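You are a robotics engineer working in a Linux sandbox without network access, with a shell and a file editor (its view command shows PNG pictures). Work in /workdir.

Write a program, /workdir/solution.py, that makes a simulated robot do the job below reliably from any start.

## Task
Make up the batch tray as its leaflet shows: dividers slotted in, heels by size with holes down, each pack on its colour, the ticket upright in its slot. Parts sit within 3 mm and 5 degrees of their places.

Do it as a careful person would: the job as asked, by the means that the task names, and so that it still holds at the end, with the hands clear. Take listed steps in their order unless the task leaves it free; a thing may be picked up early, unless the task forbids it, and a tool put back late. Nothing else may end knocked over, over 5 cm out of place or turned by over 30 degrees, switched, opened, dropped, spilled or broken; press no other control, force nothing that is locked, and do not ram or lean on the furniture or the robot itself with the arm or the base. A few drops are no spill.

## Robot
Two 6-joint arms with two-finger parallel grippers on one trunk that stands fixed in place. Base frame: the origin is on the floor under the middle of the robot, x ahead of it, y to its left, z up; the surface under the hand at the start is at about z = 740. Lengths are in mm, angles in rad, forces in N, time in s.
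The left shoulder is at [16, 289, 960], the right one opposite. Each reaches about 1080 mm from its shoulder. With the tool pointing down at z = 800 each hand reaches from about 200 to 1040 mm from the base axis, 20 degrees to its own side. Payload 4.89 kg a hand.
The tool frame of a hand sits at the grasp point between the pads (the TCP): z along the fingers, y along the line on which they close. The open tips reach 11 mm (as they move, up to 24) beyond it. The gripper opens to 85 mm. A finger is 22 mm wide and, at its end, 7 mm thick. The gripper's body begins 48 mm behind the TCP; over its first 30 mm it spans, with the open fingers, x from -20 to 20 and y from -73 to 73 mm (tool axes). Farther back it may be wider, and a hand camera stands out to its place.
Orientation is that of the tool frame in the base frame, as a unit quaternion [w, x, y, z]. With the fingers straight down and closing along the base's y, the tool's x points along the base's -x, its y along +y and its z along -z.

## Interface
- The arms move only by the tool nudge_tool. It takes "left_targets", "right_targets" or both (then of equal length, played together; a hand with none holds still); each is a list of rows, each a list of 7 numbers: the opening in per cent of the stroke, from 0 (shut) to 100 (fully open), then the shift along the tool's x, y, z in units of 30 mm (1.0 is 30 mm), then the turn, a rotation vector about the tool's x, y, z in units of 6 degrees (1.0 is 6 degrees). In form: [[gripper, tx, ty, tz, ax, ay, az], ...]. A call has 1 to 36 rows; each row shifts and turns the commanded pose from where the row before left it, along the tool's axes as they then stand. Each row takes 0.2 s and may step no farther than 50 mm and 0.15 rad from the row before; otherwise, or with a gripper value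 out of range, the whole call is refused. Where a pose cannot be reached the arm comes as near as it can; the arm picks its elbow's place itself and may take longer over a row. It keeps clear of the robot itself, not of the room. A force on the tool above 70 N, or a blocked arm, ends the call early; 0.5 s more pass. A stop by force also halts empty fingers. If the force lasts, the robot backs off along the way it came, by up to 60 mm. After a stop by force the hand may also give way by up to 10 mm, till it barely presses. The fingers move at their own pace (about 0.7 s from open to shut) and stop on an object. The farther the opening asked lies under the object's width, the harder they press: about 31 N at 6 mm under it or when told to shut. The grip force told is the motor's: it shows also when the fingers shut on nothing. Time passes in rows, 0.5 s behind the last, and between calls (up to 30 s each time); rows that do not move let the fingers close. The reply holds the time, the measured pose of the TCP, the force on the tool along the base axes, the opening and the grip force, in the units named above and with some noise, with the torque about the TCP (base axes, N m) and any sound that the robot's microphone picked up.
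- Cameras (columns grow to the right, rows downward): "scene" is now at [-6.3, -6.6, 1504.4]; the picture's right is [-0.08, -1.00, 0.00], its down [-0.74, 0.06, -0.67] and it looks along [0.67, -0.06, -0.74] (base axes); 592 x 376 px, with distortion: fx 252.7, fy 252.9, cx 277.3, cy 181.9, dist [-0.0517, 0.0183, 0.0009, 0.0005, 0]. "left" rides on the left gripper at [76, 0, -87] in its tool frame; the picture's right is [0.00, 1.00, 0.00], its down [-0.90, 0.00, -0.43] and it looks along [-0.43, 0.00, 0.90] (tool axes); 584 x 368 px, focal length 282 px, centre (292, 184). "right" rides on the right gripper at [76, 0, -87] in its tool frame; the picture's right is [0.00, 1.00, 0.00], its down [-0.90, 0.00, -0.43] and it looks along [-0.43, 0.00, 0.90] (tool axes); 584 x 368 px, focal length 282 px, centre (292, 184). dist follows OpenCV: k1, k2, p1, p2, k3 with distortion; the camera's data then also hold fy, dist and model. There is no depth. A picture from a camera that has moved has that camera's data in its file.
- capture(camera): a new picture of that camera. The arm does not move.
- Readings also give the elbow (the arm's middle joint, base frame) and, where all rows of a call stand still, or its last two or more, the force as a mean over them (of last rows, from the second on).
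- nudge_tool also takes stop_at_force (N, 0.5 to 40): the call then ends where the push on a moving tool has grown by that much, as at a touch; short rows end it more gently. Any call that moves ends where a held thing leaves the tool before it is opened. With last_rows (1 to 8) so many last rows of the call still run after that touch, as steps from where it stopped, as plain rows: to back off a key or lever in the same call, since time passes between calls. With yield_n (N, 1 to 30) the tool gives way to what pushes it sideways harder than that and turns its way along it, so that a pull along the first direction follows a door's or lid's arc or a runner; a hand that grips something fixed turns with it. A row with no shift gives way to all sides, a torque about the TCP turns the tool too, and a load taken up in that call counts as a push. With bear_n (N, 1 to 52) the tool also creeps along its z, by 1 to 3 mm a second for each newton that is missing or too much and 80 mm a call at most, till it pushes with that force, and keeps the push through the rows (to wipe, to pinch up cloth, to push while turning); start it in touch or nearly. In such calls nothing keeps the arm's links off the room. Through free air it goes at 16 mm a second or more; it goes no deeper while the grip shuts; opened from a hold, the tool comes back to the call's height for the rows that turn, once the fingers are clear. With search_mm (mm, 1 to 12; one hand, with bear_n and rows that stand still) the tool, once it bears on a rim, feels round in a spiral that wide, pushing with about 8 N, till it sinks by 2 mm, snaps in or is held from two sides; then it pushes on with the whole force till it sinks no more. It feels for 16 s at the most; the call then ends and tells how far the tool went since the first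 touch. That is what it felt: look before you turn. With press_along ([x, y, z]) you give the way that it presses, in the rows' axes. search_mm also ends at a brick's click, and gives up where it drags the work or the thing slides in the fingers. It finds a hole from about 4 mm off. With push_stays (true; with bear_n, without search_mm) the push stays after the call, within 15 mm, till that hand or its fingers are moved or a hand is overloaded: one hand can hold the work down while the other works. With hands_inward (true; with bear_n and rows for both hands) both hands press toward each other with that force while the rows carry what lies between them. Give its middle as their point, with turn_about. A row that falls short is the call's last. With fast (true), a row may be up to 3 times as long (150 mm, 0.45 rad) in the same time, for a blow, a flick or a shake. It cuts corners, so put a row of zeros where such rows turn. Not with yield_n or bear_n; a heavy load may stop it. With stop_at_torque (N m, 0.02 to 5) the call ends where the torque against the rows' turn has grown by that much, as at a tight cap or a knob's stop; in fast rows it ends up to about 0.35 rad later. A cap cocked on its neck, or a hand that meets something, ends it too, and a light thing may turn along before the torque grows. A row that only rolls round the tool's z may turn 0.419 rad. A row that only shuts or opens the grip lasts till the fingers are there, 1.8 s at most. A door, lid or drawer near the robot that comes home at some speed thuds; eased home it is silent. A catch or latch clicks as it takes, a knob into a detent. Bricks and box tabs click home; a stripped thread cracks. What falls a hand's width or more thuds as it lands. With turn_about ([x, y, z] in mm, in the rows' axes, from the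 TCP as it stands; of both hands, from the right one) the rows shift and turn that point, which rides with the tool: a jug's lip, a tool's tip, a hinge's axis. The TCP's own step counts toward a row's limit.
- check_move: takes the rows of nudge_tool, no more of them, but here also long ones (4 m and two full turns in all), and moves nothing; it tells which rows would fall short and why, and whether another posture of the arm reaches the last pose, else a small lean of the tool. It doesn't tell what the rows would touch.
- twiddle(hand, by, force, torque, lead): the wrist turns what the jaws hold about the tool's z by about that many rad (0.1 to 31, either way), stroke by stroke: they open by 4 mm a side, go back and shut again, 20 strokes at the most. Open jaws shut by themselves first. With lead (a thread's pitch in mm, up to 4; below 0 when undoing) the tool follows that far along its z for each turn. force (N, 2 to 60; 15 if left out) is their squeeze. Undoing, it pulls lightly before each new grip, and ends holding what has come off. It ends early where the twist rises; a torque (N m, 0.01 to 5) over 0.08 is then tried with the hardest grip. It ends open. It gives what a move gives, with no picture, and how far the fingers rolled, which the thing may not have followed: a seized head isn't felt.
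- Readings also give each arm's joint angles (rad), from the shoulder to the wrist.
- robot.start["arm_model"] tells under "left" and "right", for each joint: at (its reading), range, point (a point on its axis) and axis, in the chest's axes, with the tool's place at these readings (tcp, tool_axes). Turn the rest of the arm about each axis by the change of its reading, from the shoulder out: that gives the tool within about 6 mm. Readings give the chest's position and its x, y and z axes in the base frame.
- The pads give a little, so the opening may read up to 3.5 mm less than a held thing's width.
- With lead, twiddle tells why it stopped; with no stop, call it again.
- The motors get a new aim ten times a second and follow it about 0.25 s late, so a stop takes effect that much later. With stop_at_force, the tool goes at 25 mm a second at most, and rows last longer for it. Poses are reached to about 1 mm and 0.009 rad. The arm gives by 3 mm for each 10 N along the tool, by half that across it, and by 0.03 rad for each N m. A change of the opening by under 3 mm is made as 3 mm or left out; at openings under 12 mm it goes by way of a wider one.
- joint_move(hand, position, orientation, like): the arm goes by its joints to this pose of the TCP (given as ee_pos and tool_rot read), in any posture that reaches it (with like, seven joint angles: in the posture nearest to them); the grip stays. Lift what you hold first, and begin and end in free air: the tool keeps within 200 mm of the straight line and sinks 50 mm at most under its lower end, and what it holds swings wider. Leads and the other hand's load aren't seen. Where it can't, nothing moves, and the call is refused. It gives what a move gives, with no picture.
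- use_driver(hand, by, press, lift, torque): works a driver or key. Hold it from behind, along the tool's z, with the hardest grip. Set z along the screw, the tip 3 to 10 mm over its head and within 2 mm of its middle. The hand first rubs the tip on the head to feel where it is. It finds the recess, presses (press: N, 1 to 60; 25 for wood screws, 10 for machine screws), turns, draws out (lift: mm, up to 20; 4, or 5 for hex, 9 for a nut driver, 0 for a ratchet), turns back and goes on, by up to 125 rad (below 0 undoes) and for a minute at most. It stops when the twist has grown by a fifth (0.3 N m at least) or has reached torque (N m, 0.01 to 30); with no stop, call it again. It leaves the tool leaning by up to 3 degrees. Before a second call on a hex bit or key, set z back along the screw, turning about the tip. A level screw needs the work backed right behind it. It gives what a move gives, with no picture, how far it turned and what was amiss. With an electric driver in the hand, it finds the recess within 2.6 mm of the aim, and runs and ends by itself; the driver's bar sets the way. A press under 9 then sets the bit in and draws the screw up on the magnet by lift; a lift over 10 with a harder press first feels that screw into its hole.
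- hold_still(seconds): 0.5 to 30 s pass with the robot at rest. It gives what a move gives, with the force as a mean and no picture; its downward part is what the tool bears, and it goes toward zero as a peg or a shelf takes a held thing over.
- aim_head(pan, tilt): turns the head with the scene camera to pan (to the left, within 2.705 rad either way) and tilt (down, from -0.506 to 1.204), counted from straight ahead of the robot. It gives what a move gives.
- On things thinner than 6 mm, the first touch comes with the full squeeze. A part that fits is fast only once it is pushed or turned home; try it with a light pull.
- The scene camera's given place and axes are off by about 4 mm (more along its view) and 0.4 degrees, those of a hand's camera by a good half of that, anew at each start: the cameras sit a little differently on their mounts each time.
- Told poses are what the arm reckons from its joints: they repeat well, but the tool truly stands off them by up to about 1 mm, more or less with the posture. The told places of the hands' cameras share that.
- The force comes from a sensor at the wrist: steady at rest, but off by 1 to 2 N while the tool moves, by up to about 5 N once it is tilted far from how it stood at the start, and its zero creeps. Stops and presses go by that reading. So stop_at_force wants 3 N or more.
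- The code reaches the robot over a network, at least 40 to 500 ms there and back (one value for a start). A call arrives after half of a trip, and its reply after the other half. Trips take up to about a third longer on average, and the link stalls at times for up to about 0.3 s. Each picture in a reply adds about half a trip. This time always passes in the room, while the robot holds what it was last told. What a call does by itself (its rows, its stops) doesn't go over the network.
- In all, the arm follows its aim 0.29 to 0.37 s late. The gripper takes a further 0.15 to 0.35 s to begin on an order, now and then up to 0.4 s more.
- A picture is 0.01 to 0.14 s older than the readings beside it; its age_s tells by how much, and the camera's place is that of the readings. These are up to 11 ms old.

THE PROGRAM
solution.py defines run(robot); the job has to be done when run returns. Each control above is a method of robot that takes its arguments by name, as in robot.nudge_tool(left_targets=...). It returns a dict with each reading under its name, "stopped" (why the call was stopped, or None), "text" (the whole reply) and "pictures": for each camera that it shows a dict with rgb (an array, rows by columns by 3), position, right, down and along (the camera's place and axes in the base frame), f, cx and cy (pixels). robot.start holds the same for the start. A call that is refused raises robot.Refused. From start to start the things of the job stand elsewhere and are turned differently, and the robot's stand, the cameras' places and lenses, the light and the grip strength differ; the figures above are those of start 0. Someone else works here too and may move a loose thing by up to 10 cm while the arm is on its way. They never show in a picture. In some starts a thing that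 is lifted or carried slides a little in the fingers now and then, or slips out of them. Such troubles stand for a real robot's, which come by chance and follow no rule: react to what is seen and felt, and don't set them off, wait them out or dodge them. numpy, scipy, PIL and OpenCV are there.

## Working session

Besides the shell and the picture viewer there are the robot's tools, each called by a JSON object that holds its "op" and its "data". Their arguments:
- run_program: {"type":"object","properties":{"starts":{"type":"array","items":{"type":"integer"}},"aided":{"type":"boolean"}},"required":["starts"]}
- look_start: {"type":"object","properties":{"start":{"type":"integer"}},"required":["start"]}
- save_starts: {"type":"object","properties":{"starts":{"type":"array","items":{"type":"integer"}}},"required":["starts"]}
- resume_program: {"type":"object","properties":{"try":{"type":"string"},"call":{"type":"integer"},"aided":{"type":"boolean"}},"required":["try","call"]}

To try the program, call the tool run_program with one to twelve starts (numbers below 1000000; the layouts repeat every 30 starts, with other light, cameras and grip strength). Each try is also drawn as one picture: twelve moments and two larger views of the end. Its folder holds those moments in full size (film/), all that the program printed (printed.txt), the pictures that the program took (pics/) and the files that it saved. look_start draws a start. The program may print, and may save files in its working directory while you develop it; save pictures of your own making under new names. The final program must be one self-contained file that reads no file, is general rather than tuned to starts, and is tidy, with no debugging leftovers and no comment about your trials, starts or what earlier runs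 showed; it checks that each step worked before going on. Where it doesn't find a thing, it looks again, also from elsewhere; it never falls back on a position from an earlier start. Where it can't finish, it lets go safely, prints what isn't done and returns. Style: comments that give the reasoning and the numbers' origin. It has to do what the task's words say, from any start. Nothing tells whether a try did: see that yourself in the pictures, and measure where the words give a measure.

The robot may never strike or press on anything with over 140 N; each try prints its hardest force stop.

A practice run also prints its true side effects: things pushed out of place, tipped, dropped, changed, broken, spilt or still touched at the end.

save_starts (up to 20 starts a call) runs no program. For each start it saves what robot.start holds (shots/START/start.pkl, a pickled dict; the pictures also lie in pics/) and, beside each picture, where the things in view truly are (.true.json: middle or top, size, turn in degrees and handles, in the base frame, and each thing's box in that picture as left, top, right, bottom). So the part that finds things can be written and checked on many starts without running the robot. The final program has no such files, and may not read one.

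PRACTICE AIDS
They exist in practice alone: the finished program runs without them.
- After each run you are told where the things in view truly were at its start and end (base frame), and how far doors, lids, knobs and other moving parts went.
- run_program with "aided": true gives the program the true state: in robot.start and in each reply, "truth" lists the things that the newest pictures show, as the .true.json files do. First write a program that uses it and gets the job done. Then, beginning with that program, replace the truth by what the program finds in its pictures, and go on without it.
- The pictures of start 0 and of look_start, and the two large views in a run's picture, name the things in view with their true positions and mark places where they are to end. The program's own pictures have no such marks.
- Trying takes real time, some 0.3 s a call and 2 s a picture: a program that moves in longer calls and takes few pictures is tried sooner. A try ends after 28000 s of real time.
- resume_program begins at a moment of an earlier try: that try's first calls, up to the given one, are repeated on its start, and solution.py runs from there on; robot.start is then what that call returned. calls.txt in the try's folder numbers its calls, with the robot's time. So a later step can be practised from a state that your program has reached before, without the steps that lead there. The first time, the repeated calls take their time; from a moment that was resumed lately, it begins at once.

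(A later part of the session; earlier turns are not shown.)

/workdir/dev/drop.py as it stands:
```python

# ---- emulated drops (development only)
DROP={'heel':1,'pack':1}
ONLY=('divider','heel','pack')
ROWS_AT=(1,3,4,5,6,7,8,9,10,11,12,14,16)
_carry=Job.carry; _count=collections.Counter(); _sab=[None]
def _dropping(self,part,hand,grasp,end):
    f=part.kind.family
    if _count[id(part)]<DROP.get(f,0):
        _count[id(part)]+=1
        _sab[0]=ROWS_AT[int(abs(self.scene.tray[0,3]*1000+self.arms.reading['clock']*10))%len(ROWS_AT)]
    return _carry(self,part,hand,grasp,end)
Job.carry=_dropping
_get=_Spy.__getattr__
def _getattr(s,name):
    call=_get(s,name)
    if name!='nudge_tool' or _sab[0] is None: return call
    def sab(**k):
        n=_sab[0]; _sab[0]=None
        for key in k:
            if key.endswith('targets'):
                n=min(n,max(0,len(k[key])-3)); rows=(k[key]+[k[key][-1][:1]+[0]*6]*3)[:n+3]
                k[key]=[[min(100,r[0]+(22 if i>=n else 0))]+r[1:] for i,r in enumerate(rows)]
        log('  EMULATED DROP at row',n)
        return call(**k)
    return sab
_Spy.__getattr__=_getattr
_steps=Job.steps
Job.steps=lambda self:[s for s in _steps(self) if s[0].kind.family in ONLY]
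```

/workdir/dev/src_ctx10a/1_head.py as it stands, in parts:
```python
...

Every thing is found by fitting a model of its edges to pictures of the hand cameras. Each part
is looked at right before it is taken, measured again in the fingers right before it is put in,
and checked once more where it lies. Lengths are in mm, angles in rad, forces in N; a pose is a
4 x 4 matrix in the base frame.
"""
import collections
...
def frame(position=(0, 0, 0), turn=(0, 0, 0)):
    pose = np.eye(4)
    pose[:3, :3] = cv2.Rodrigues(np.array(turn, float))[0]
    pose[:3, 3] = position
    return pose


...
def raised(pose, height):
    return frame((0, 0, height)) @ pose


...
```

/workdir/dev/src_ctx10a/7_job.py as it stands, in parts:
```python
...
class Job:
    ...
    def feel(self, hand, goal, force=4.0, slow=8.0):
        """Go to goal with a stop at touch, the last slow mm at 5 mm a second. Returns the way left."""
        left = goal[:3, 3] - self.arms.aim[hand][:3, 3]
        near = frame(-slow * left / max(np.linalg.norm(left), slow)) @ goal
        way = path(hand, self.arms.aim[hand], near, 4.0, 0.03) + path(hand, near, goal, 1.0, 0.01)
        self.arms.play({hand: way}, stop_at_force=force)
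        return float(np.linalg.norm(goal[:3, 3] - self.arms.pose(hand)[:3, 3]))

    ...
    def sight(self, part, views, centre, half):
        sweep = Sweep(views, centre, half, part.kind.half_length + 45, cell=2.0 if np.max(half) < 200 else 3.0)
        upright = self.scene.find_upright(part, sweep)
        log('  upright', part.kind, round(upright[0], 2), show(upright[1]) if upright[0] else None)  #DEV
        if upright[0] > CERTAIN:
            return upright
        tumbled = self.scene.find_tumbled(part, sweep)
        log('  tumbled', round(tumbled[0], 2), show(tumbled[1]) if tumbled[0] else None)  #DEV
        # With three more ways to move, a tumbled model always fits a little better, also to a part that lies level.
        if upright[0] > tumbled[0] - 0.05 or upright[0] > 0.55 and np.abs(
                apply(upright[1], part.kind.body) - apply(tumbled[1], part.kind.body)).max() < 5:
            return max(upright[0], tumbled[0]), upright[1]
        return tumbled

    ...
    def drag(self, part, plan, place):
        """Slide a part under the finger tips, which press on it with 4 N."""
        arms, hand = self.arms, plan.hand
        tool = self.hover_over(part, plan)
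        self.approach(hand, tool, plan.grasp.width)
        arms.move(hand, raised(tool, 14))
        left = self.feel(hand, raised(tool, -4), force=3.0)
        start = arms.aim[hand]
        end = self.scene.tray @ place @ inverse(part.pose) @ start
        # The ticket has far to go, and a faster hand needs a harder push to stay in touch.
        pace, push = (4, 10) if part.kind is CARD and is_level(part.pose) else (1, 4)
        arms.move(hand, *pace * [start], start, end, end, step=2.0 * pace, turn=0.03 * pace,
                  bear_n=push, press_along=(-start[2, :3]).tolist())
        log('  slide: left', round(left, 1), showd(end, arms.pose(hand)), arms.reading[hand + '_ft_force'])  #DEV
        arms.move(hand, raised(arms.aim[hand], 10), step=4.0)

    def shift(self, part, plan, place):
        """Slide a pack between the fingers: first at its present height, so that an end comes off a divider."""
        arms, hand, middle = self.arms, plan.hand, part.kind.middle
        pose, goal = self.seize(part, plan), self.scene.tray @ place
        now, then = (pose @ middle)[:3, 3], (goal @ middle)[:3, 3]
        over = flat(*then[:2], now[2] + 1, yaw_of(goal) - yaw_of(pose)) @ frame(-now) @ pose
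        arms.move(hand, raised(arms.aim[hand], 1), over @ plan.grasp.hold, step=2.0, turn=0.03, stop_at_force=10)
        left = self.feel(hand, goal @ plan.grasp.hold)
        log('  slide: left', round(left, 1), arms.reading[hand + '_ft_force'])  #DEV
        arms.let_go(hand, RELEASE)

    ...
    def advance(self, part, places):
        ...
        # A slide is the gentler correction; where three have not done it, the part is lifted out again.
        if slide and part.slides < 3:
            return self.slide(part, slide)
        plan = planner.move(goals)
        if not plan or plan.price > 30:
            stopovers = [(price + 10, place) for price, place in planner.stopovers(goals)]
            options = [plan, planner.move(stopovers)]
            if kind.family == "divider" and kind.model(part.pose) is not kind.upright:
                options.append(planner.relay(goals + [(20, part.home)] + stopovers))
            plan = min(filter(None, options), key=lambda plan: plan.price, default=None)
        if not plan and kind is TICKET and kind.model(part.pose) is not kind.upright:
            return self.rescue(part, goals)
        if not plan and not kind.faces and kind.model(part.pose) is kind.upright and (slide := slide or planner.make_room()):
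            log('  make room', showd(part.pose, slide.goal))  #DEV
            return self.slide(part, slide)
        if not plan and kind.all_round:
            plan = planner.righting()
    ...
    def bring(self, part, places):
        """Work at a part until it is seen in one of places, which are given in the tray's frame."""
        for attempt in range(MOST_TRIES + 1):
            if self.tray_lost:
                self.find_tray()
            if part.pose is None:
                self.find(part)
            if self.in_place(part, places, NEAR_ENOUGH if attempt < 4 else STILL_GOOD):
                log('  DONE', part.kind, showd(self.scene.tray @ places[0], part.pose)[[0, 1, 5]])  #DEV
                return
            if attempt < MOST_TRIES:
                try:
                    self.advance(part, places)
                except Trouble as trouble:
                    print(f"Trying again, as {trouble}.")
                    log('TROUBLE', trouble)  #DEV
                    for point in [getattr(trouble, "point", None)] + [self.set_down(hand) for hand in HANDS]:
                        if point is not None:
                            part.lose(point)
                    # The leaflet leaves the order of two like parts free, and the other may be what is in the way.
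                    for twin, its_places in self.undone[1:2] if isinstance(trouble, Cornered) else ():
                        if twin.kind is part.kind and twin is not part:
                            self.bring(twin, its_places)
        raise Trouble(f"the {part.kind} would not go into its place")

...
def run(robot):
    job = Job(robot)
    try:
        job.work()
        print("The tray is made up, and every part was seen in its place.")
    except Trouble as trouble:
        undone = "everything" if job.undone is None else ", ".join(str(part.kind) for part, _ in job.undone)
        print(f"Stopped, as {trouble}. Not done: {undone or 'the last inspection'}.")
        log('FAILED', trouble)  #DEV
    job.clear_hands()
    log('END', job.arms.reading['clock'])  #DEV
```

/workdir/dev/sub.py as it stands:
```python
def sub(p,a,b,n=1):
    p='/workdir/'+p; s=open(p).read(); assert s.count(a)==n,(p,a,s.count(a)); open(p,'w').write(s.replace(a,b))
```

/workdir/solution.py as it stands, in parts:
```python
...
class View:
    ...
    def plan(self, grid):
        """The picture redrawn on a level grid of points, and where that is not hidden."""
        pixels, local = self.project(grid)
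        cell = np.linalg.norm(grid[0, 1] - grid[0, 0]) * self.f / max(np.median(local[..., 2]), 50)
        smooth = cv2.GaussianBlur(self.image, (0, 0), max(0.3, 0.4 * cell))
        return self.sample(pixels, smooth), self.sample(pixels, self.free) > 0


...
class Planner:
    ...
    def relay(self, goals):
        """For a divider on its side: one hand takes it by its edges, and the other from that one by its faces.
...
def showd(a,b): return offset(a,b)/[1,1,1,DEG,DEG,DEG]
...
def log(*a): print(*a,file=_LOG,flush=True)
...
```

```bash
cd /workdir && cat src/6_plan.py
```

```text
# --------------------------------------------------------------------------------- planning

HOVER = 75.0        # from this far over its grasp a part lies in the middle of the hand's picture
RELEASE = 2.0       # the fingers open this much beyond a part's width to let it go
MOST_FALL = 9.0     # where the fingers do not fit beside a heel or pack, it may be let go this far up
MOST_SLANT = 58 * DEG       # beyond this the gripper's body comes down to the bench
RELAY_POINT = (580.0, 0.0, 930.0)       # between the arms, 160 mm over the tray
RELAY_GAP = 55.0    # along a divider that both hands hold; their linkages are 40 mm wide
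# To scoop the fallen ticket up, the open fingers come at 45 degrees and this far below their grasp: the
# upper one then passes 7 mm over it, and the lower one 5 mm under its overhanging top.
SCOOP_OPENING, SCOOP_DROP = 42, 34.0


@functools.cache
def hand_points(opening):
    """Points all over the fingers, the gripper and its camera."""
    return np.concatenate([np.linspace(a, b, 12) for body in finger_bodies(opening) + HAND_BODIES
                           for a, b in itertools.combinations(body, 2)])


def tool_at(tips, yaw, width, lean=0.0, roll=0.0):
    """The tool's pose with the middle between its finger tips at that point."""
    return flat(*tips, yaw) @ frame(turn=(roll, 0, 0)) @ pitched(lean) @ DOWN @ frame((0, 0, -tip_reach(width)))


def hovering(tool):
    """Straight back along the fingers, which costs no reach when they lean outward."""
    return tool @ frame((0, 0, -HOVER))


def scooping(card, grasp):
    """The tool's pose with the fallen ticket in its grasp, once that is tipped up about its foot."""
    return card @ TICKET_ON_CARD @ frame(turn=(-np.pi / 4, 0, 0)) @ grasp.take


# take and hold are the tool's pose in the part's frame before and after the fingers shut; gap is the
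# least room between the open fingers and the part.
Grasp = collections.namedtuple("Grasp", "price take hold width gap")
Plan = collections.namedtuple("Plan", "price hand grasp goal")
Relay = collections.namedtuple("Relay", "price hand grasp goal onward")


def by_price(options):
    return sorted(options, key=lambda option: option[0])


def pack_section(kind, x):
    """Middle, direction and width of a pack's arc at x."""
    ring = along(np.r_[kind.outline, kind.outline[:1]], 0.25)[0]
    yaw = -np.arcsin(x / 125.0)     # the radius of its middle line
    on_line = ring[np.abs(apply(inverse(flat(x, 0, 0, yaw)), at_height(ring, 0))[:, 0]) < 0.3]
    near, far = on_line[on_line[:, 1].argmin()], on_line[on_line[:, 1].argmax()]
    return *(near + far) / 2, yaw, np.linalg.norm(far - near)


def grip_spots(kind, lifting):
    """Where a part can be gripped: x, y, the direction of the pads, width, top, depth and price."""
    if kind.family == "heel":
        length, width, height = HEEL_SIZE[kind.name]
        x = HEEL_WIDEST * length - 2        # the straight flanks lie in front of the widest place
        # A heel is widest at its top, so 7 mm of it are enough, and the fingers stay out of its cell.
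        return [(x, 0, 0, width, height + HEEL_SLOPE * x, 7, 0),
                (0, 0, np.pi / 2, length, height - HEEL_SLOPE * length / 2, 5, 8)]
    if kind.family == "pack":
        # Held off its middle, it swings down by 20 degrees once it is lifted.
        return [(*pack_section(kind, x), PACK_HEIGHT, 7, abs(x) / 1.5) for x in ((0,) if lifting else (0, -28, 28))]
    if kind.family == "divider":
        # Clear of the notches, and of the long dividers that a short one crosses.
        xs = (-12, 22, -46, 56, -105, 100, -145, 145) if kind.name == "long" else (0, -16, 16, -64, 64, -102, 102)
        return [(x, 0, 0, DIVIDER_THICKNESS, DIVIDER_HEIGHT, 15, abs(x - xs[0]) / 4) for x in xs]
    # As deep as leaves the finger tips 13 mm over its slot.
    return [(x, 0, 0, TICKET_SIZE[1], TICKET_SIZE[2], 26, abs(x) / 5) for x in (0, -18, 18)]


@functools.cache
def grasps(kind, lifting=True):
    """The ways to take a part, the plainest first.

    A lean about the line on which the fingers close gains reach and leaves the pads upright. A roll
    across it is for what cannot be reached otherwise: one finger then stands higher than the other.
    """
    found = []
    rolls = [0] if kind.family == "divider" else range(-20, 21, 4)
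    spots = [spot + (3.0,) for spot in grip_spots(kind, lifting)]
    if kind.family in ("heel", "pack"):     # for tight places: less deep, and with less room beside the part
        spots += [(*spot[:5], 4, spot[6] + 16, 1.5) for spot in grip_spots(kind, lifting)]
    for spot, flip, lean, roll in itertools.product(spots, (0, np.pi), range(-42, 43, 7), rolls):
        x, y, yaw, width, top, depth, price, gap = spot
        price += abs(lean) / 3 + abs(roll) * 2
        lean, roll = lean * DEG, roll * DEG
        step = width / 2 * np.sin(abs(roll))
        z = max(top - depth - step, 1 + 11 * np.sin(abs(lean)) + step + 7 * np.sin(abs(roll)))
        if kind is TICKET:
            # The pads tip the ticket to their own slant, over the edge of its stand's 30 mm foot.
            hold = tool_at((x, y, z), yaw + flip, width, lean)
            edge = frame((0, -15 * np.sign(roll), -kind.rest))
            take = edge @ frame(turn=(roll, 0, 0)) @ inverse(edge) @ hold
            found.append(Grasp(price, take, hold, width, 8 + (top + kind.rest) * np.sin(abs(roll))))
        elif z + step < top - 3.5:
            take = tool_at((x, y, z), yaw + flip, width, lean, roll)
            # A pack gives more on its bulging side than on its hollow one, and so moves that way in the grip.
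            hold = frame((0, -1.1, 0)) @ take if kind.family == "pack" else take
            found.append(Grasp(price, take, hold, width, gap + step))
    return by_price(found)


def edge_grasps(kind, side):
    """The ways to take a divider by its two long edges when its side +y or -y is up."""
    lying, found = kind.middle @ frame(turn=(-side * np.pi / 2, 0, 0)), []
    xs = np.linspace(-1, 1, 19) * (kind.half_length - 10)
    for x, flip, lean, beyond in itertools.product(xs, (0, np.pi), (0, -12, 12, -24, 24), (3, -0.3, -1.3)):
        z = -DIVIDER_THICKNESS / 2 - beyond + 11 * np.sin(abs(lean) * DEG)
        hold = lying @ tool_at((x, 0, z), flip, DIVIDER_HEIGHT, lean * DEG)
        found.append(Grasp(abs(x) / 15 + abs(lean) / 2 + 2 * (3 - beyond), hold, hold, DIVIDER_HEIGHT, 2.5))
    return by_price(found)


def heel_top(kind):
    return frame((0, 0, HEEL_SIZE[kind.name][2]), (0, -np.arctan(HEEL_SLOPE), 0))


def holes_up(kind):
    """The pose of a heel that rests on its top, against the ground under it."""
    return frame(turn=(np.pi, 0, 0)) @ inverse(heel_top(kind))


def tipped(kind, grasp, angle):
    """A heel tipped up over the edge of its underside, so that the hand in that grasp stands more upright."""
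    axis = np.cross((0, 0, 1), grasp.hold[:3, 2]) + 1e-9
    turn = frame(turn=angle * axis / np.linalg.norm(axis))
    edge = kind.body[apply(turn, kind.body)[:, 2].argmin()]
    return frame(edge) @ turn @ frame(-edge)


@functools.cache
def all_round_grasps(kind):
    """The ways to take a heel that has turned over: across it, along it or by its faces."""
    length, width, height = HEEL_SIZE[kind.name]
    found = []
    for (price, yaw, span), flip, lean, shallow in itertools.product(
            ((0, 0, width - 1), (8, 90, length - 1)), (0, 180), np.arange(-110, 111, 5) * DEG, (0, 5)):
        # Leaning fingers go on past the middle, so that the pads lie over it.
        tips = (-8 * np.sin(lean), 0, 1.5 + shallow + 11 * abs(np.sin(lean)))
        found.append((price + shallow + 10 * abs(lean), flat(0, 0, 0, (yaw + flip) * DEG) @ tool_at(tips, 0, span, lean), span))
    for yaw, roll in itertools.product(np.arange(0, 360, 15) * DEG, (1, -1)):
        # The pads meet the wedge where it is thickest under them.
        reach = apply(flat(0, 0, 0, yaw), corners((-11, 11), (-6 * roll, -width / 2 * roll), (0,)))
        span = height + HEEL_SLOPE * reach[:, 0].max()
        found.append((6, flat(0, 0, 0, yaw) @ tool_at((0, -6 * roll, span / 2), 0, span, roll=roll * np.pi / 2), span))
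    return by_price(Grasp(price, *2 * [inverse(holes_up(kind)) @ tool], span, 3.0) for price, tool, span in found)


def scoop_grasps():
    """The ways to take the fallen ticket.

    The fingers aim 16 mm deep, which keeps the lower one off the bench. The ticket clings to that one
    where it was first touched, some 8 mm from its top, and its foot slides away by the rest.
    """
    _, width, height = TICKET_SIZE
    return [Grasp(abs(x) / 5 + abs(lean) / 3, *(tool_at((x, 0, height - depth), flip, width, lean * DEG) for depth in (16, 8)), width, 0)
            for x, flip, lean in itertools.product((0, -18, 18), (0, np.pi), range(-28, 29, 7))]


def presses(kind, pose):
    """The ways to set the finger tips on a part's top to slide it: apart if it lies level, or else together."""
    if kind.family == "heel":
        spots, yaws, opening = [(0, heel_top(kind))], (0, 180), HEEL_SIZE[kind.name][1] - 20
    else:
        spots, yaws, opening = [(0, frame((0, 0, kind.height)))], range(0, 360, 45), 26
        if not is_level(pose):
            # Pressed at its lowest place, it does not drag along what it rests on.
            rim = at_height(grown(kind.outline, -4.0), kind.height)
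            heights = apply(pose, rim)[:, 2]
            lowest = rim[heights < heights.min() + 1.5].mean(0)
            spots = [(20 * (1 - share), frame(lowest * (share, share, 1))) for share in (1, 0.7, 0.35, 0)]
    opening, found = opening * is_level(pose), []
    tips = corners((-11, 11), (-opening / 2 - 7, opening / 2 + 7), (tip_reach(opening),))
    for (price, top), yaw, lean in itertools.product(spots, yaws, range(-42, 43, 7)):
        tool = tool_at((0, 0, 0), yaw * DEG, opening, lean * DEG)
        if not is_level(pose):
            tool = inverse(pose @ top) @ flat(*(pose @ top)[:3, 3], yaw_of(pose)) @ tool
        # The fingers touch with whatever of their tips comes first.
        ends = apply(tool, tips)
        hold = top @ frame(-ends[ends[:, 2] < ends[:, 2].min() + 0.8].mean(0)) @ tool
        found.append(Grasp(price + abs(lean) / 3, hold, hold, opening, 0))
    return by_price(found)


class Planner:
    """Chooses hand and grasp for one part among the things as they now stand. Prices are about in mm of error risked."""

    def __init__(self, scene, part):
        self.scene, self.part, self.kind = scene, part, part.kind
        self.relief = scene.relief(without=part)

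    def fits(self, tool, opening):
        return self.relief.lift_needed(tool, hand_points(round(opening))) <= 0.5

    def opening(self, grasp, tool):
        """The widest opening, up to 6 mm a side more than needed, from which the fingers shut on the part alone."""
        widths = [grasp.width + 1] + [min(STROKE, grasp.width + 2 * (grasp.gap + spare)) for spare in (0, 2, 4, 6)]
        free = list(itertools.takewhile(lambda width: self.fits(tool, width), widths))[1:]
        return min(free[::-1], key=lambda width: self.doubt(tool, width), default=None)

    def doubt(self, tool, opening):
        return self.scene.surroundings.doubt(tool, hand_points(round(opening))[::2])

    def fall(self, grasp, tool):
        return max(0.0, self.relief.lift_needed(tool, hand_points(round(grasp.width + RELEASE))))

    def risk(self, tool, opening):
        """The price of perhaps meeting a strange thing, or whatever stopped the hand before."""
        misses = [offset(tool, shunned) / np.repeat([15, 15 * DEG], 3) for shunned in self.part.shunned]
        return 200 * np.sqrt(self.doubt(tool, opening)) + sum(30 * np.exp(-miss @ miss) for miss in misses)

    def strain(self, hand, *tools, spare=0.0):
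        """Short reaches and a wrist far from its stops leave room for corrections."""
        price = 0.0
        for tool in tools:
            if tool[2, 2] > -np.cos(MOST_SLANT) or not (posture := Posture(hand, tool)).possible(spare):
                return np.inf
            # The wrist's housing stands out by some 70 mm, and has to stay over the tray.
            if posture.knuckle[2] < BENCH + RIM + 77 and self.scene.surroundings.inland(posture.knuckle) > -70:
                return np.inf
            price = max(price, posture.stretch / 300 + abs(posture.roll) / 2)
        return price

    def price_to_take(self, hand, grasp, pose):
        tool = pose @ grasp.take
        price = grasp.price + self.strain(hand, tool, hovering(tool))
        opening = self.opening(grasp, tool) if price < np.inf else None
        return price + self.risk(tool, opening) if opening else np.inf

    def price_to_put(self, hand, grasp, goal):
        tool = goal @ grasp.hold
        # In the tray the goal is still to be corrected by sight and touch, and is reached from over the rim.
        price = (self.strain(hand, tool, raised(tool, RIM + clearance(self.kind)), spare=4)
                 if self.scene.over_tray(goal) else self.strain(hand, tool, hovering(tool)))
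        if price < np.inf:
            fall = self.fall(grasp, tool)
            most = MOST_FALL if self.kind.family in ("heel", "pack") else 0.5
            price += fall + self.risk(tool, grasp.width) if fall <= most else np.inf
        return price

    def onward(self, hand, grasp, goals, paid=0.0, limit=np.inf):
        """The cheapest of goals, a list of (price, pose), for a hand that holds the part; None if none is under limit."""
        best = None
        for price, goal in by_price(goals):
            if paid + price >= limit:
                break
            price += paid + self.price_to_put(hand, grasp, goal)
            if price < limit:
                best, limit = Plan(price, hand, grasp, goal), price
        return best

    def cheapest(self, choices, goals_for):
        """The cheapest plan with one of those grasps and one of the goals that go with it, or None."""
        best, limit = None, np.inf
        for grasp, hand in itertools.product(choices, HANDS):
            if grasp.price < limit and (paid := self.price_to_take(hand, grasp, self.part.pose)) < limit:
                best = self.onward(hand, grasp, goals_for(grasp), paid, limit) or best
                limit = best.price if best else limit
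        return best

    def move(self, goals):
        """The cheapest way for one hand to take the part to one of goals, or None."""
        return self.cheapest(grasps(self.kind), lambda grasp: goals)

    def righting(self):
        """For a heel that has turned over: a move that stands it on an edge, from where it settles on its underside.

        It would balance at 72 degrees. From holes up, the hand has to lean by 55 degrees one way and then
        the other; where there is no room for that, the heel is first laid in the open as it is.
        """
        kind, choices = self.kind, all_round_grasps(self.kind)
        places = [place for place in self.scene.resting_places(self.part) if not self.scene.over_tray(place)]
        leaning = [grasp for grasp in choices
                   if grasp.hold[2, 2] < np.cos(62 * DEG) and (holes_up(kind) @ grasp.hold)[2, 2] < -np.cos(MOST_SLANT)]
        in_the_open = [(20 + min(self.price_to_take(hand, grasp, pose) for grasp in leaning for hand in HANDS), pose)
                       for pose in (place @ holes_up(kind) for place in places)]

        def goals_for(grasp):
            stances = [(price, tipped(kind, grasp, angle * DEG)) for price, angle in ((0, 45), (4, 54), (10, 61))]
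            return in_the_open + [(price, place @ stance) for price, stance in stances for place in places]

        return self.cheapest(choices, goals_for)

    def stopovers(self, goals):
        """The resting places from which one hand can go on to one of goals, with the price of that."""
        ways = (self.onward(hand, grasp, goals) for grasp, hand in itertools.product(grasps(self.kind), HANDS))
        ways = list(itertools.islice(filter(None, ways), 16))
        places = [(min((way.price + self.price_to_take(way.hand, way.grasp, place) for way in ways), default=np.inf), place)
                  for place in self.scene.resting_places(self.part)]
        return [place for place in places if place[0] < np.inf]

    def relay(self, goals):
        """For a divider on its side: one hand takes it by its edges, and the other from that one by its faces.

        A quarter turn would lay one hand on the bench. So each hand turns by an eighth, to its own side.
        """
        side, best, limit = np.sign(self.part.pose[2, 1]), None, np.inf
        for hand, yaw in itertools.product(HANDS, (0, -25, 25)):
            way_round = 0 if side == SIDE[hand] else 180
            station = (flat(*RELAY_POINT, (way_round + yaw) * DEG) @ frame(turn=(side * np.pi / 4, 0, 0))
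                       @ inverse(self.kind.middle))
            seconds = [self.onward(OTHER[hand], grasp, goals, grasp.price + self.strain(
                OTHER[hand], station @ grasp.hold, hovering(station @ grasp.hold))) for grasp in grasps(self.kind)]
            seconds = by_price(filter(None, seconds))
            for grasp in edge_grasps(self.kind, side):
                second = next((plan for plan in seconds
                               if abs(plan.grasp.hold[0, 3] - grasp.hold[0, 3]) >= RELAY_GAP), None)
                if second and grasp.price + second.price < limit:
                    price = (second.price + abs(yaw) / 10 + self.strain(hand, station @ grasp.hold)
                             + self.price_to_take(hand, grasp, self.part.pose))
                    if price < limit:
                        best, limit = Relay(price, hand, grasp, station, second), price
        return best

    def holds(self):
        """The ways to get hold of the part without lifting it, as (price, hand, grasp).

        The finger tips' rubber holds a heel better than the wood under it does. A pack has to be gripped.
        """
        pose = self.part.pose
        if self.kind.family == "pack":
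            found = [(self.price_to_take(hand, grasp, pose), hand, grasp)
                     for grasp, hand in itertools.product(grasps(self.kind, lifting=False), HANDS)]
        else:
            found = [(press.price + self.strain(hand, tool, hovering(tool), spare=4) + self.risk(tool, press.width), hand, press)
                     for press, hand in itertools.product(presses(self.kind, pose), HANDS)
                     if self.fits(tool := pose @ press.hold, press.width)]
        return by_price(hold for hold in found if hold[0] < np.inf)

    def slide(self, goal):
        """The cheapest way to slide the part to goal, or None."""
        return next((Plan(price, hand, grasp, goal) for price, hand, grasp in self.holds
                     if self.strain(hand, goal @ grasp.hold, spare=4) < np.inf
                     and self.fits(goal @ grasp.hold, grasp.width + RELEASE)), None)

    def make_room(self):
        """For a part that the fingers cannot get round: the shortest slide to where they can, or None."""
        kind, pose = self.kind, self.part.pose
        x, y, _ = (pose @ kind.middle)[:3, 3]
        lying = flat(x, y, BENCH + FLOOR * self.scene.over_tray(pose), yaw_of(pose))

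        def sunk(shift, turn):
            """How much of it would be in other things, if it lay level there."""
            return np.mean(self.relief.depths(apply(frame(shift) @ lying @ flat(0, 0, 0, turn), kind.body)) > 1)

        shifts = [(x, y, 0) for x, y in itertools.product(range(-60, 61, 4), repeat=2)]
        turns = np.array((0, 22, -22, 45, -45) if is_level(pose) else (0,)) * DEG
        moves = by_price((np.hypot(*shift[:2]) + abs(turn) / DEG / 2, np.array(shift), turn)
                         for shift, turn in itertools.product(shifts, turns))
        plain, fallback = [grasp for grasp in grasps(kind) if grasp.price < 17 and grasp.hold[2, 2] < -0.98], None
        for _, shift, turn in moves:
            if sunk(shift, turn) or max(sunk(t * shift, t * turn) for t in (0.25, 0.5, 0.75)) > sunk(0 * shift, 0) + 0.03:
                continue
            end = frame(shift) @ lying @ flat(0, 0, 0, turn)
            goal = end @ inverse(lying) @ pose
            if self.scene.surroundings.inland(end[:3, 3]) > 30 and any(
                    self.price_to_take(hand, grasp, end) < 30 for grasp in plain for hand in HANDS):
                if plan := self.slide(goal):
                    return plan
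            elif not is_level(pose):        # at least it comes to lie level
                fallback = fallback or self.slide(goal)
        return fallback


class CardPlanner(Planner):
    """Finds the fallen ticket a way to the bench's front edge, and a grasp there."""

    def __init__(self, scene, card):
        super().__init__(scene, card)
        # The toll for sliding it by one cell is 1, and 1 more for each cell of it that is in another thing.
        surroundings = scene.surroundings
        self.cell, self.cells = surroundings.cell, surroundings.cells
        blocked = (self.relief.heights[::self.cell, ::self.cell] > 0) | (surroundings.heights > 0) | surroundings.brink
        outline = (at_height(CARD_OUTLINE, 0) @ card.pose[:3, :3].T)[:, :2] / self.cell + 15
        footprint = cv2.fillConvexPoly(np.zeros((31, 31), np.float32), np.round(outline).astype(np.int32), 1)
        self.tolls = 1 + cv2.filter2D(blocked.astype(np.float32), -1, cv2.GaussianBlur(footprint, (0, 0), 1.5))

    def tolls_to(self, point):
        """From each cell, the sum of the tolls on the cheapest way to point."""
        total = np.full_like(self.tolls, 1e9)
        total[self.cells(point)] = 0
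        for _ in range(max(total.shape)):
            total = np.minimum(total, cv2.erode(total, None) + self.tolls)
        return total

    def touches(self, points):
        return self.relief.depths(points).max() > -0.5 or self.scene.surroundings.doubt(frame(), points) > 0

    def straight_slide(self, goal, freely):
        """A slide on which the hand meets nothing, and if freely, neither does the ticket; or None."""
        for price, hand, press in self.holds:
            start, end = self.part.pose @ press.hold, goal @ press.hold
            if self.strain(hand, end, hovering(end), spare=4) < np.inf:
                dared, top = self.doubt(start, press.width), apply(inverse(press.hold), CARD.upright.points)
                if all(self.strain(hand, tool) < np.inf and self.fits(tool, press.width)
                       and self.doubt(tool, press.width) <= dared and not (freely and self.touches(apply(tool, top)))
                       for tool in path(hand, start, end, 12.0, 0.15)):
                    return Plan(price, hand, press, goal)
        return None

    def fan(self, longest):
        """Straight shifts in 36 directions, cell by cell, and the cells that they lead to."""
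        ways, lengths = np.arange(0, 360, 10) * DEG, np.arange(self.cell, longest, self.cell)
        shifts = np.c_[np.cos(ways), np.sin(ways), 0 * ways][:, None] * lengths[:, None]
        return shifts, self.cells(self.part.pose[:3, 3] + shifts)

    def toward(self, place, longest):
        """The next slide on the way to place, or None."""
        pose = self.part.pose
        if distance(pose, place) < longest and (plan := self.straight_slide(place, freely=True)):
            return plan
        shifts, cells = self.fan(longest)
        # Way made now is counted cheaper, and none under 24 mm is tried, so that the slides are few and long.
        totals = np.cumsum(0.8 * self.tolls[cells] - 0.3, 1) + self.tolls_to(self.turning_point(place))[cells]
        plans = (self.straight_slide(frame(shift) @ pose, freely=False)
                 for shift in shifts[:, 5:].reshape(-1, 3)[np.argsort(totals[:, 5:], None)[:200:4]])
        return next(filter(None, plans), None)

    def pushes(self, shift, toll):
        """The ways to push the ticket's edge with the shut fingers, where it stands at least 4 mm over their tips."""
        pose, fingers = self.part.pose, hand_points(0)
        lane = flat(*pose[:2, 3], BENCH, np.arctan2(shift[1], shift[0]))
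        rim, card = apply(inverse(lane) @ pose, CARD.upright.points), Relief().draw([apply(pose, CARD.upright.points)])
        run_up = -8 * lane[:3, 0]
        for aside, yaw, lean in itertools.product((0, -12, 12), (90, 270, 0, 180), range(-42, 43, 14)):
            x, _, z = min(rim[np.abs(rim[:, 1] - aside) < 8], key=lambda point: point[0])
            hold = lane @ tool_at((x - 13, aside, 0), yaw * DEG, 0, lean * DEG)
            lift = 2 + max(self.relief.lift_needed(frame(step) @ hold, fingers) for step in np.linspace(run_up, shift, 9))
            hold = raised(hold, lift)
            take, end = frame(run_up) @ hold, frame(shift) @ hold
            if lift < z - 4 and all(card.lift_needed(take @ frame((0, 0, -back)), fingers) < 0 for back in (0, 15, 30)):
                price = toll + abs(lean) / 3 + abs(aside) / 4 + lift / 2 + self.risk(take, 0) + self.risk(end, 0)
                grasp = Grasp(price, inverse(pose) @ take, inverse(pose) @ hold, 0, 0)
                for hand in HANDS:
                    yield Plan(price + self.strain(hand, hovering(take), take, end, hovering(end)), hand, grasp, frame(shift) @ pose)

    def shove(self):
        """The push of 52 to 80 mm that best brings the ticket off what it leans on and into the open, or None."""
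        shifts, cells = self.fan(82)
        shifts, totals = shifts[:, 12:], (np.cumsum(self.tolls[cells], 1) + 6 * self.tolls[cells])[:, 12:]
        plans = [plan for way, end in enumerate(totals.argmin(1)) for plan in self.pushes(shifts[way, end], totals[way, end] / 20)]
        return next((plan for plan in by_price(plans) if plan.price < np.inf), None)

    @staticmethod
    def turning_point(place):
        return place[:3, 3] + (40, 0, 0)

    def can_scoop(self, place, plan, spare):
        """Whether all of the hand that comes lower than the ticket stays that far out from the bench's edge."""
        tool = scooping(place, plan.grasp)
        low = raised(tool, -SCOOP_DROP)
        points = apply(low, hand_points(SCOOP_OPENING))
        return (self.scene.surroundings.inland(points[self.relief.depths(points) > -3]).max() < -spare
                and self.strain(plan.hand, tool, low, hovering(low)) < np.inf)

    def scoops(self, goals):
        """Places over the edge, each with a plan from there to one of goals. The farther in its middle, the safer it lies."""
        plans = [self.onward(hand, grasp, goals, grasp.price) for grasp, hand in itertools.product(scoop_grasps(), HANDS)]
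        plans, tolls = by_price(filter(None, plans))[:24], self.tolls_to(self.part.pose[:3, 3])
        disc, found = level_grid((0, 0), 48, self.cell, 1).reshape(-1, 3), []
        for inland, y, yaw in itertools.product((14, 11, 8), range(-450, 451, 30), (-135, -112, -90, -68, -45)):
            place = self.scene.surroundings.edge @ flat(inland, y, 0, yaw * DEG)
            if not self.touches(self.turning_point(place) + disc):
                price = tolls[self.cells(self.turning_point(place))] / 5 + abs(y) / 60 - 2 * inland
                found += [(price + plan.price, place, plan) for plan in plans]
        return ((place, plan) for _, place, plan in by_price(found) if self.can_scoop(place, plan, spare=5))


def clearance(kind):
    """How far over other things a part is carried: it may swing by 5 degrees in the fingers, and sink by 6 mm or, the ticket, by 18."""
    return (20 if kind.family == "ticket" else 8) + 0.1 * kind.half_length
```

```bash
cd /workdir && cat > /tmp/e.py <<'EOF'
exec(open('dev/sub.py').read())
sub('src/1_head.py','''Every thing is found by fitting a model of its edges to pictures of the hand cameras. Each part
is looked at right before it is taken, measured again in the fingers right before it is put in,
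and checked once more where it lies. Lengths are in mm, angles in rad, forces in N; a pose is a
4 x 4 matrix in the base frame.
''','''Every thing is found by fitting a model of its edges to pictures of the hand cameras. Since loose
things can be moved meanwhile, a part is looked at right before it is taken, and the tray right
before the part goes in. The part is then measured where it lies, and corrected if it is off. One
that is gone from its place or from the fingers is looked for and taken again, however it lies.

Lengths are in mm, angles in rad, forces in N; a pose is a 4 x 4 matrix in the base frame.
''')
sub('src/7_job.py','''        """Slide a part under the finger tips, which press on it with 4 N."""''','''        """Slide a part under the finger tips, which press on it lightly."""''')
sub('src/7_job.py','''        left = self.feel(hand, raised(tool, -4), force=3.0)
''','''        self.feel(hand, raised(tool, -4), force=3.0)
''')
sub('src/7_job.py','''log('  slide: left', round(left, 1), showd(end''','''log('  slide:', showd(end''')
sub('src/7_job.py','''        left = self.feel(hand, goal @ plan.grasp.hold)
        log('  slide: left', round(left, 1), arms''','''        self.feel(hand, goal @ plan.grasp.hold)
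        log('  slide:', arms''')
sub('src/7_job.py','''        if upright[0] > tumbled[0] - 0.05 or upright[0] > 0.55 and np.abs(''','''        if upright[0] >= 0.94 * tumbled[0] or upright[0] > 0.55 and np.abs(''')
sub('src/7_job.py','''                options.append(planner.relay(goals + [(20, part.home)] + stopovers))''',
'''                home = [] if part.home is None else [(20, part.home)]
                options.append(planner.relay(goals + home + stopovers))''')
sub('src/7_job.py','''    except Trouble as trouble:
        undone = "everything"''','''    except Exception as trouble:        # whatever it is, the hands still have to let go and come clear
        undone = "everything"''')
sub('src/7_job.py','''        log('FAILED', trouble)  #DEV''','''        log('FAILED', trouble, __import__('traceback').format_exc())  #DEV''')
EOF
python3 /tmp/e.py && sed -i "s/^DROP=.*/DROP={'divider':1,'ticket':1}/; s/^ONLY=.*/ONLY=('divider','ticket')/" dev/drop.py && ./build.sh && cat dev/drop.py >> solution.py
```

```text
2321 solution.py
```

{"op": "run_program", "data": {"starts": [151,152,153,154,155,156], "aided": true}}

```text
start 151: the program ran to its end; ended at 864 s after 342 calls; force stops 0; side effects: none; picture: runs/044_start151/film.png
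truly, at the start (base frame, mm): wooden batch tray middle [707.0, -110.0, 754.0], turned -90.0 degrees; small bare heel middle [622.0, -439.0, 748.0], turned 100.0 degrees; small bare heel middle [901.0, 251.0, 748.0], turned 88.0 degrees; banded pack of grey covers middle [532.0, -361.0, 751.0], turned 65.0 degrees; medium bare heel middle [697.0, 421.0, 749.0], turned -81.0 degrees; medium bare heel middle [626.0, -524.0, 749.0], turned 30.0 degrees; banded pack of white covers middle [850.0, -395.0, 751.0], turned 134.0 degrees; large bare heel middle [812.0, -551.0, 751.0], turned 165.0 degrees; large bare heel middle [725.0, 296.0, 751.0], turned -90.0 degrees; banded pack of red covers middle [708.0, -384.0, 751.0], turned -82.0 degrees; long divider middle [681.0, 197.0, 757.0], turned -1.0 degrees; short divider middle [680.0, 137.0, 757.0], turned -1.0 degrees; long divider middle [680.0, 167.0, 757.0], turned -1.0 degrees; short divider middle [679.0, 107.0, 757.0], turned -1.0 degrees; yellow batch ticket middle [894.0, 49.0, 775.0], turned -84.0 degrees; feed plate middle [660.0, -660.0, 761.0], turned 0.0 degrees
truly, at the end (base frame, mm): wooden batch tray middle [702.0, -109.0, 754.0], turned -89.0 degrees; small bare heel middle [622.0, -439.0, 748.0], turned 100.0 degrees; small bare heel middle [901.0, 251.0, 748.0], turned 88.0 degrees; banded pack of grey covers middle [532.0, -361.0, 751.0], turned 65.0 degrees; medium bare heel middle [697.0, 421.0, 749.0], turned -81.0 degrees; medium bare heel middle [626.0, -524.0, 749.0], turned 30.0 degrees; banded pack of white covers middle [850.0, -395.0, 751.0], turned 134.0 degrees; large bare heel middle [812.0, -551.0, 751.0], turned 165.0 degrees; large bare heel middle [724.0, 297.0, 751.0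], turned -91.0 degrees; banded pack of red covers middle [708.0, -384.0, 751.0], turned -82.0 degrees; long divider middle [735.0, -108.0, 757.0], turned -89.0 degrees; short divider middle [694.0, -31.0, 757.0], turned 1.0 degrees; long divider middle [656.0, -109.0, 757.0], turned -89.0 degrees; short divider middle [696.0, -112.0, 757.0], turned 1.0 degrees; yellow batch ticket middle [828.0, -188.0, 779.0], turned -89.0 degrees; address label middle [753.0, 435.0, 815.0], turned -90.0 degrees
Trying again, as the part has left the fingers.
Trying again, as the part has left the fingers.
Trying again, as the part has left the fingers.
Trying again, as the part has left the fingers.
Trying again, as the part has left the fingers.
Trying again, as the fallen ticket is not where it should be.
The tray is made up, and every part was seen in its place.

start 152: the program ran to its end; ended at 932 s after 344 calls; force stops 1, the hardest at 70 N; side effects: none; picture: runs/044_start152/film.png
truly, at the start (base frame, mm): wooden batch tray middle [580.0, -2.0, 754.0], turned -94.0 degrees; small bare heel middle [637.0, -486.0, 748.0], turned 179.0 degrees; small bare heel middle [783.0, 368.0, 748.0], turned 154.0 degrees; banded pack of grey covers middle [508.0, -286.0, 751.0], turned -63.0 degrees; medium bare heel middle [454.0, 351.0, 749.0], turned 101.0 degrees; medium bare heel middle [628.0, -416.0, 749.0], turned -2.0 degrees; banded pack of white covers middle [785.0, -286.0, 751.0], turned -70.0 degrees; large bare heel middle [743.0, -417.0, 751.0], turned 40.0 degrees; large bare heel middle [549.0, 380.0, 751.0], turned -78.0 degrees; banded pack of red covers middle [625.0, -297.0, 751.0], turned -84.0 degrees; long divider middle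 [618.0, 299.0, 757.0], turned -2.0 degrees; short divider middle [617.0, 239.0, 757.0], turned -2.0 degrees; long divider middle [617.0, 269.0, 757.0], turned -2.0 degrees; short divider middle [616.0, 209.0, 757.0], turned -2.0 degrees; yellow batch ticket middle [766.0, 61.0, 775.0], turned -77.0 degrees; divider rack middle [617.0, 254.0, 747.0], turned -92.0 degrees
truly, at the end (base frame, mm): wooden batch tray middle [577.0, -1.0, 754.0], turned -94.0 degrees; small bare heel middle [641.0, -495.0, 748.0], turned -177.0 degrees; small bare heel middle [783.0, 368.0, 748.0], turned 154.0 degrees; banded pack of grey covers middle [508.0, -286.0, 751.0], turned -63.0 degrees; medium bare heel middle [454.0, 351.0, 749.0], turned 101.0 degrees; medium bare heel middle [645.0, -449.0, 749.0], turned 23.0 degrees; banded pack of white covers middle [785.0, -286.0, 751.0], turned -70.0 degrees; large bare heel middle [746.0, -418.0, 751.0], turned 42.0 degrees; large bare heel middle [549.0, 380.0, 751.0], turned -78.0 degrees; banded pack of red covers middle [643.0, -412.0, 751.0], turned 15.0 degrees; long divider middle [608.0, -3.0, 757.0], turned -94.0 degrees; short divider middle [575.0, 77.0, 757.0], turned -4.0 degrees; long divider middle [530.0, 2.0, 757.0], turned -94.0 degrees; short divider middle [569.0, -5.0, 757.0], turned -4.0 degrees; yellow batch ticket middle [695.0, -92.0, 780.0], turned 86.0 degrees; address label middle [653.0, 535.0, 815.0], turned -90.0 degrees
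Trying again, as the part has left the fingers.
Trying again, as the part has left the fingers.
Trying again, as the part has left the fingers.
Trying again, as the part has left the fingers.
Trying again, as the part has left the fingers.
Trying again, as the fallen ticket could not be slid to the bench's edge.
The tray is made up, and every part was seen in its place.

start 153: the program ran to its end; ended at 679 s after 246 calls; force stops 0; side effects: none; picture: runs/044_start153/film.png
truly, at the start (base frame, mm): wooden batch tray middle [632.0, 52.0, 754.0], turned -90.0 degrees; small bare heel middle [540.0, -433.0, 748.0], turned -35.0 degrees; small bare heel middle [830.0, 428.0, 748.0], turned 67.0 degrees; banded pack of grey covers middle [495.0, -281.0, 751.0], turned 114.0 degrees; medium bare heel middle [520.0, 455.0, 749.0], turned -133.0 degrees; medium bare heel middle [675.0, -427.0, 749.0], turned 66.0 degrees; banded pack of white covers middle [954.0, -182.0, 751.0], turned 70.0 degrees; large bare heel middle [849.0, -282.0, 751.0], turned -2.0 degrees; large bare heel middle [611.0, 480.0, 751.0], turned 83.0 degrees; banded pack of red covers middle [709.0, -253.0, 751.0], turned -82.0 degrees; long divider middle [631.0, 356.0, 757.0], turned -2.0 degrees; short divider middle [628.0, 296.0, 757.0], turned -2.0 degrees; long divider middle [629.0, 326.0, 757.0], turned -2.0 degrees; short divider middle [627.0, 266.0, 757.0], turned -2.0 degrees; yellow batch ticket middle [812.0, 141.0, 775.0], turned -84.0 degrees; divider rack middle [629.0, 311.0, 747.0], turned -92.0 degrees
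truly, at the end (base frame, mm): wooden batch tray middle [631.0, 52.0, 754.0], turned -90.0 degrees; small bare heel middle [540.0, -433.0, 748.0], turned -35.0 degrees; small bare heel middle [830.0, 428.0, 748.0], turned 67.0 degrees; banded pack of grey covers middle [495.0, -281.0, 751.0], turned 114.0 degrees; medium bare heel middle [520.0, 455.0, 749.0], turned -133.0 degrees; medium bare heel middle [675.0, -427.0, 749.0], turned 66.0 degrees; banded pack of white covers middle [954.0, -182.0, 751.0], turned 70.0 degrees; large bare heel middle [849.0, -282.0, 751.0], turned -2.0 degrees; large bare heel middle [611.0, 480.0, 751.0], turned 83.0 degrees; banded pack of red covers middle [709.0, -253.0, 751.0], turned -82.0 degrees; long divider middle [663.0, 52.0, 757.0], turned -90.0 degrees; short divider middle [624.0, 130.0, 757.0], turned 0.0 degrees; long divider middle [585.0, 52.0, 757.0], turned -90.0 degrees; short divider middle [624.0, 48.0, 757.0], turned 0.0 degrees; yellow batch ticket middle [791.0, 28.0, 741.0], turned -68.0 degrees; star nut middle [513.0, -650.0, 749.0], turned -90.0 degrees
Trying again, as the part has left the fingers.
Trying again, as the part has left the fingers.
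Trying again, as the part has left the fingers.
Trying again, as the part has left the fingers.
Trying again, as the part has left the fingers.
Trying again, as there is no place to take the fallen ticket.
Trying again, as there is no place to take the fallen ticket.
Trying again, as there is no place to take the fallen ticket.
Trying again, as there is no place to take the fallen ticket.
Trying again, as there is no place to take the fallen ticket.
Trying again, as there is no place to take the fallen ticket.
Trying again, as there is no place to take the fallen ticket.
Trying again, as there is no place to take the fallen ticket.
Trying again, as there is no place to take the fallen ticket.
Trying again, as there is no place to take the fallen ticket.
Trying again, as there is no place to take the fallen ticket.
Stopped, as the ticket would not go into its place. Not done: ticket.

start 154: the program ran to its end; ended at 511 s after 126 calls; force stops 0; side effects: none; picture: runs/044_start154/film.png
truly, at the start (base frame, mm): wooden batch tray middle [657.0, -60.0, 754.0], turned -90.0 degrees; small bare heel middle [555.0, -516.0, 748.0], turned -100.0 degrees; small bare heel middle [849.0, 308.0, 748.0], turned -7.0 degrees; banded pack of grey covers middle [517.0, -400.0, 751.0], turned 105.0 degrees; medium bare heel middle [525.0, 355.0, 749.0], turned 112.0 degrees; medium bare heel middle [633.0, -514.0, 749.0], turned 130.0 degrees; banded pack of white covers middle [806.0, -289.0, 751.0], turned 15.0 degrees; large bare heel middle [743.0, -409.0, 751.0], turned 91.0 degrees; large bare heel middle [657.0, 343.0, 751.0], turned -134.0 degrees; banded pack of red covers middle [643.0, -321.0, 751.0], turned -65.0 degrees; long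 divider middle [683.0, 256.0, 757.0], turned 3.0 degrees; short divider middle [686.0, 196.0, 757.0], turned 3.0 degrees; long divider middle [685.0, 226.0, 757.0], turned 3.0 degrees; short divider middle [688.0, 166.0, 757.0], turned 3.0 degrees; yellow batch ticket middle [844.0, -52.0, 775.0], turned -59.0 degrees; feed plate middle [610.0, -610.0, 761.0], turned 0.0 degrees
truly, at the end (base frame, mm): wooden batch tray middle [657.0, -60.0, 754.0], turned -90.0 degrees; small bare heel middle [555.0, -516.0, 748.0], turned -100.0 degrees; small bare heel middle [849.0, 308.0, 748.0], turned -7.0 degrees; banded pack of grey covers middle [517.0, -400.0, 751.0], turned 105.0 degrees; medium bare heel middle [525.0, 355.0, 749.0], turned 112.0 degrees; medium bare heel middle [633.0, -514.0, 749.0], turned 130.0 degrees; banded pack of white covers middle [806.0, -289.0, 751.0], turned 15.0 degrees; large bare heel middle [743.0, -409.0, 751.0], turned 91.0 degrees; large bare heel middle [657.0, 343.0, 751.0], turned -134.0 degrees; banded pack of red covers middle [643.0, -321.0, 751.0], turned -65.0 degrees; long divider middle [689.0, -60.0, 757.0], turned -90.0 degrees; short divider middle [687.0, 196.0, 757.0], turned 3.0 degrees; long divider middle [621.0, -24.0, 769.0], turned -77.0 degrees; short divider middle [688.0, 166.0, 757.0], turned 3.0 degrees; yellow batch ticket middle [844.0, -52.0, 775.0], turned -59.0 degrees; address label middle [703.0, 485.0, 815.0], turned -90.0 degrees
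Trying again, as the part has left the fingers.
Trying again, as the part has left the fingers.
Stopped, as the long divider was not found. Not done: long divider, short divider, short divider, ticket.

start 155: the program ran to its end; ended at 1313 s after 560 calls; force stops 0; side effects: none; picture: runs/044_start155/film.png
truly, at the start (base frame, mm): wooden batch tray middle [648.0, 52.0, 754.0], turned -89.0 degrees; small bare heel middle [544.0, -431.0, 748.0], turned 3.0 degrees; small bare heel middle [835.0, 435.0, 748.0], turned 142.0 degrees; banded pack of grey covers middle [642.0, -288.0, 751.0], turned -84.0 degrees; medium bare heel middle [519.0, 447.0, 749.0], turned 50.0 degrees; medium bare heel middle [640.0, -406.0, 749.0], turned 42.0 degrees; banded pack of white covers middle [771.0, -182.0, 751.0], turned 169.0 degrees; large bare heel middle [757.0, -351.0, 751.0], turned -59.0 degrees; large bare heel middle [659.0, 437.0, 751.0], turned -134.0 degrees; banded pack of red covers middle [877.0, -355.0, 751.0], turned -82.0 degrees; long divider middle [678.0, 350.0, 757.0], turned 5.0 degrees; short divider middle [684.0, 290.0, 757.0], turned 5.0 degrees; long divider middle [681.0, 320.0, 757.0], turned 5.0 degrees; short divider middle [687.0, 260.0, 757.0], turned 5.0 degrees; yellow batch ticket middle [846.0, 163.0, 775.0], turned -94.0 degrees; divider rack middle [682.0, 305.0, 747.0], turned -85.0 degrees
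truly, at the end (base frame, mm): wooden batch tray middle [662.0, 62.0, 754.0], turned -88.0 degrees; small bare heel middle [544.0, -431.0, 748.0], turned 3.0 degrees; small bare heel middle [835.0, 435.0, 748.0], turned 142.0 degrees; banded pack of grey covers middle [639.0, -289.0, 751.0], turned -78.0 degrees; medium bare heel middle [519.0, 447.0, 749.0], turned 50.0 degrees; medium bare heel middle [640.0, -406.0, 749.0], turned 42.0 degrees; banded pack of white covers middle [578.0, -137.0, 751.0], turned -21.0 degrees; large bare heel middle [757.0, -351.0, 751.0], turned -59.0 degrees; large bare heel middle [659.0, 437.0, 751.0], turned -134.0 degrees; banded pack of red covers middle [877.0, -355.0, 751.0], turned -82.0 degrees; long divider middle [694.0, 63.0, 757.0], turned -88.0 degrees; short divider middle [653.0, 139.0, 757.0], turned 2.0 degrees; long divider middle [616.0, 61.0, 757.0], turned -88.0 degrees; short divider middle [655.0, 58.0, 757.0], turned 2.0 degrees; yellow batch ticket middle [747.0, -26.0, 747.0], turned 92.0 degrees; star nut middle [513.0, -650.0, 749.0], turned -90.0 degrees
Trying again, as the part has left the fingers.
Trying again, as the part has left the fingers.
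Trying again, as the part has left the fingers.
Trying again, as the part has left the fingers.
Trying again, as the part has left the fingers.
Trying again, as the fallen ticket is not where it should be.
Trying again, as the fallen ticket is not where it should be.
Trying again, as the fallen ticket is not where it should be.
Trying again, as the fallen ticket is not where it should be.
Trying again, as the fallen ticket is not where it should be.
Trying again, as the ticket could not be put down.
Stopped, as the ticket was not found. Not done: ticket.

start 156: the program ran to its end; ended at 1184 s after 538 calls; force stops 2, the hardest at 70 N; side effects: bt heel10 on the floor; picture: runs/044_start156/film.png
truly, at the start (base frame, mm): wooden batch tray middle [782.0, -2.0, 754.0], turned -86.0 degrees; small bare heel middle [654.0, -310.0, 748.0], turned -157.0 degrees; small bare heel middle [914.0, 420.0, 748.0], turned 156.0 degrees; banded pack of grey covers middle [729.0, -289.0, 751.0], turned 95.0 degrees; medium bare heel middle [701.0, 416.0, 749.0], turned 91.0 degrees; medium bare heel middle [684.0, -437.0, 749.0], turned 26.0 degrees; banded pack of white covers middle [956.0, -289.0, 751.0], turned 145.0 degrees; large bare heel middle [971.0, -418.0, 751.0], turned -55.0 degrees; large bare heel middle [814.0, 406.0, 751.0], turned -66.0 degrees; banded pack of red covers middle [830.0, -285.0, 751.0], turned -77.0 degrees; long divider middle [828.0, 306.0, 757.0], turned -1.0 degrees; short divider middle [827.0, 246.0, 757.0], turned -1.0 degrees; long divider middle [828.0, 276.0, 757.0], turned -1.0 degrees; short divider middle [826.0, 216.0, 757.0], turned -1.0 degrees; yellow batch ticket middle [975.0, 52.0,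 775.0], turned -110.0 degrees; divider rack middle [827.0, 261.0, 747.0], turned -91.0 degrees
truly, at the end (base frame, mm): wooden batch tray middle [625.0, 127.0, 754.0], turned -28.0 degrees; small bare heel middle [654.0, -310.0, 748.0], turned -157.0 degrees; small bare heel middle [915.0, 427.0, 748.0], turned 165.0 degrees; banded pack of grey covers middle [729.0, -289.0, 751.0], turned 95.0 degrees; medium bare heel middle [684.0, -437.0, 749.0], turned 26.0 degrees; banded pack of white covers middle [956.0, -289.0, 751.0], turned 145.0 degrees; large bare heel middle [971.0, -418.0, 751.0], turned -55.0 degrees; large bare heel middle [720.0, 480.0, 751.0], turned -94.0 degrees; banded pack of red covers middle [830.0, -285.0, 751.0], turned -77.0 degrees; long divider middle [640.0, 156.0, 757.0], turned -28.0 degrees; short divider middle [553.0, 158.0, 757.0], turned 62.0 degrees; long divider middle [604.0, 87.0, 757.0], turned -28.0 degrees; short divider middle [626.0, 120.0, 757.0], turned 62.0 degrees; yellow batch ticket middle [624.0, 309.0, 741.0], turned -88.0 degrees; divider rack middle [655.0, 494.0, 747.0], turned -135.0 degrees; star nut middle [663.0, -700.0, 749.0], turned -90.0 degrees
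Trying again, as the part has left the fingers.
Trying again, as the part has left the fingers.
Trying again, as the part has left the fingers.
Trying again, as the part has left the fingers.
Trying again, as the part has left the fingers.
Trying again, as the fallen ticket is not where it should be.
Trying again, as the fallen ticket is not where it should be.
Trying again, as the fallen ticket is not where it should be.
Trying again, as the fallen ticket is not where it should be.
Trying again, as the fallen ticket is not where it should be.
Trying again, as the fallen ticket is not where it should be.
Trying again, as the fallen ticket is not where it should be.
Trying again, as the fallen ticket is not where it should be.
Trying again, as the fallen ticket is not where it should be.
Trying again, as the fallen ticket is not where it should be.
Trying again, as the fallen ticket is not where it should be.
Stopped, as the ticket would not go into its place. Not done: ticket.
```

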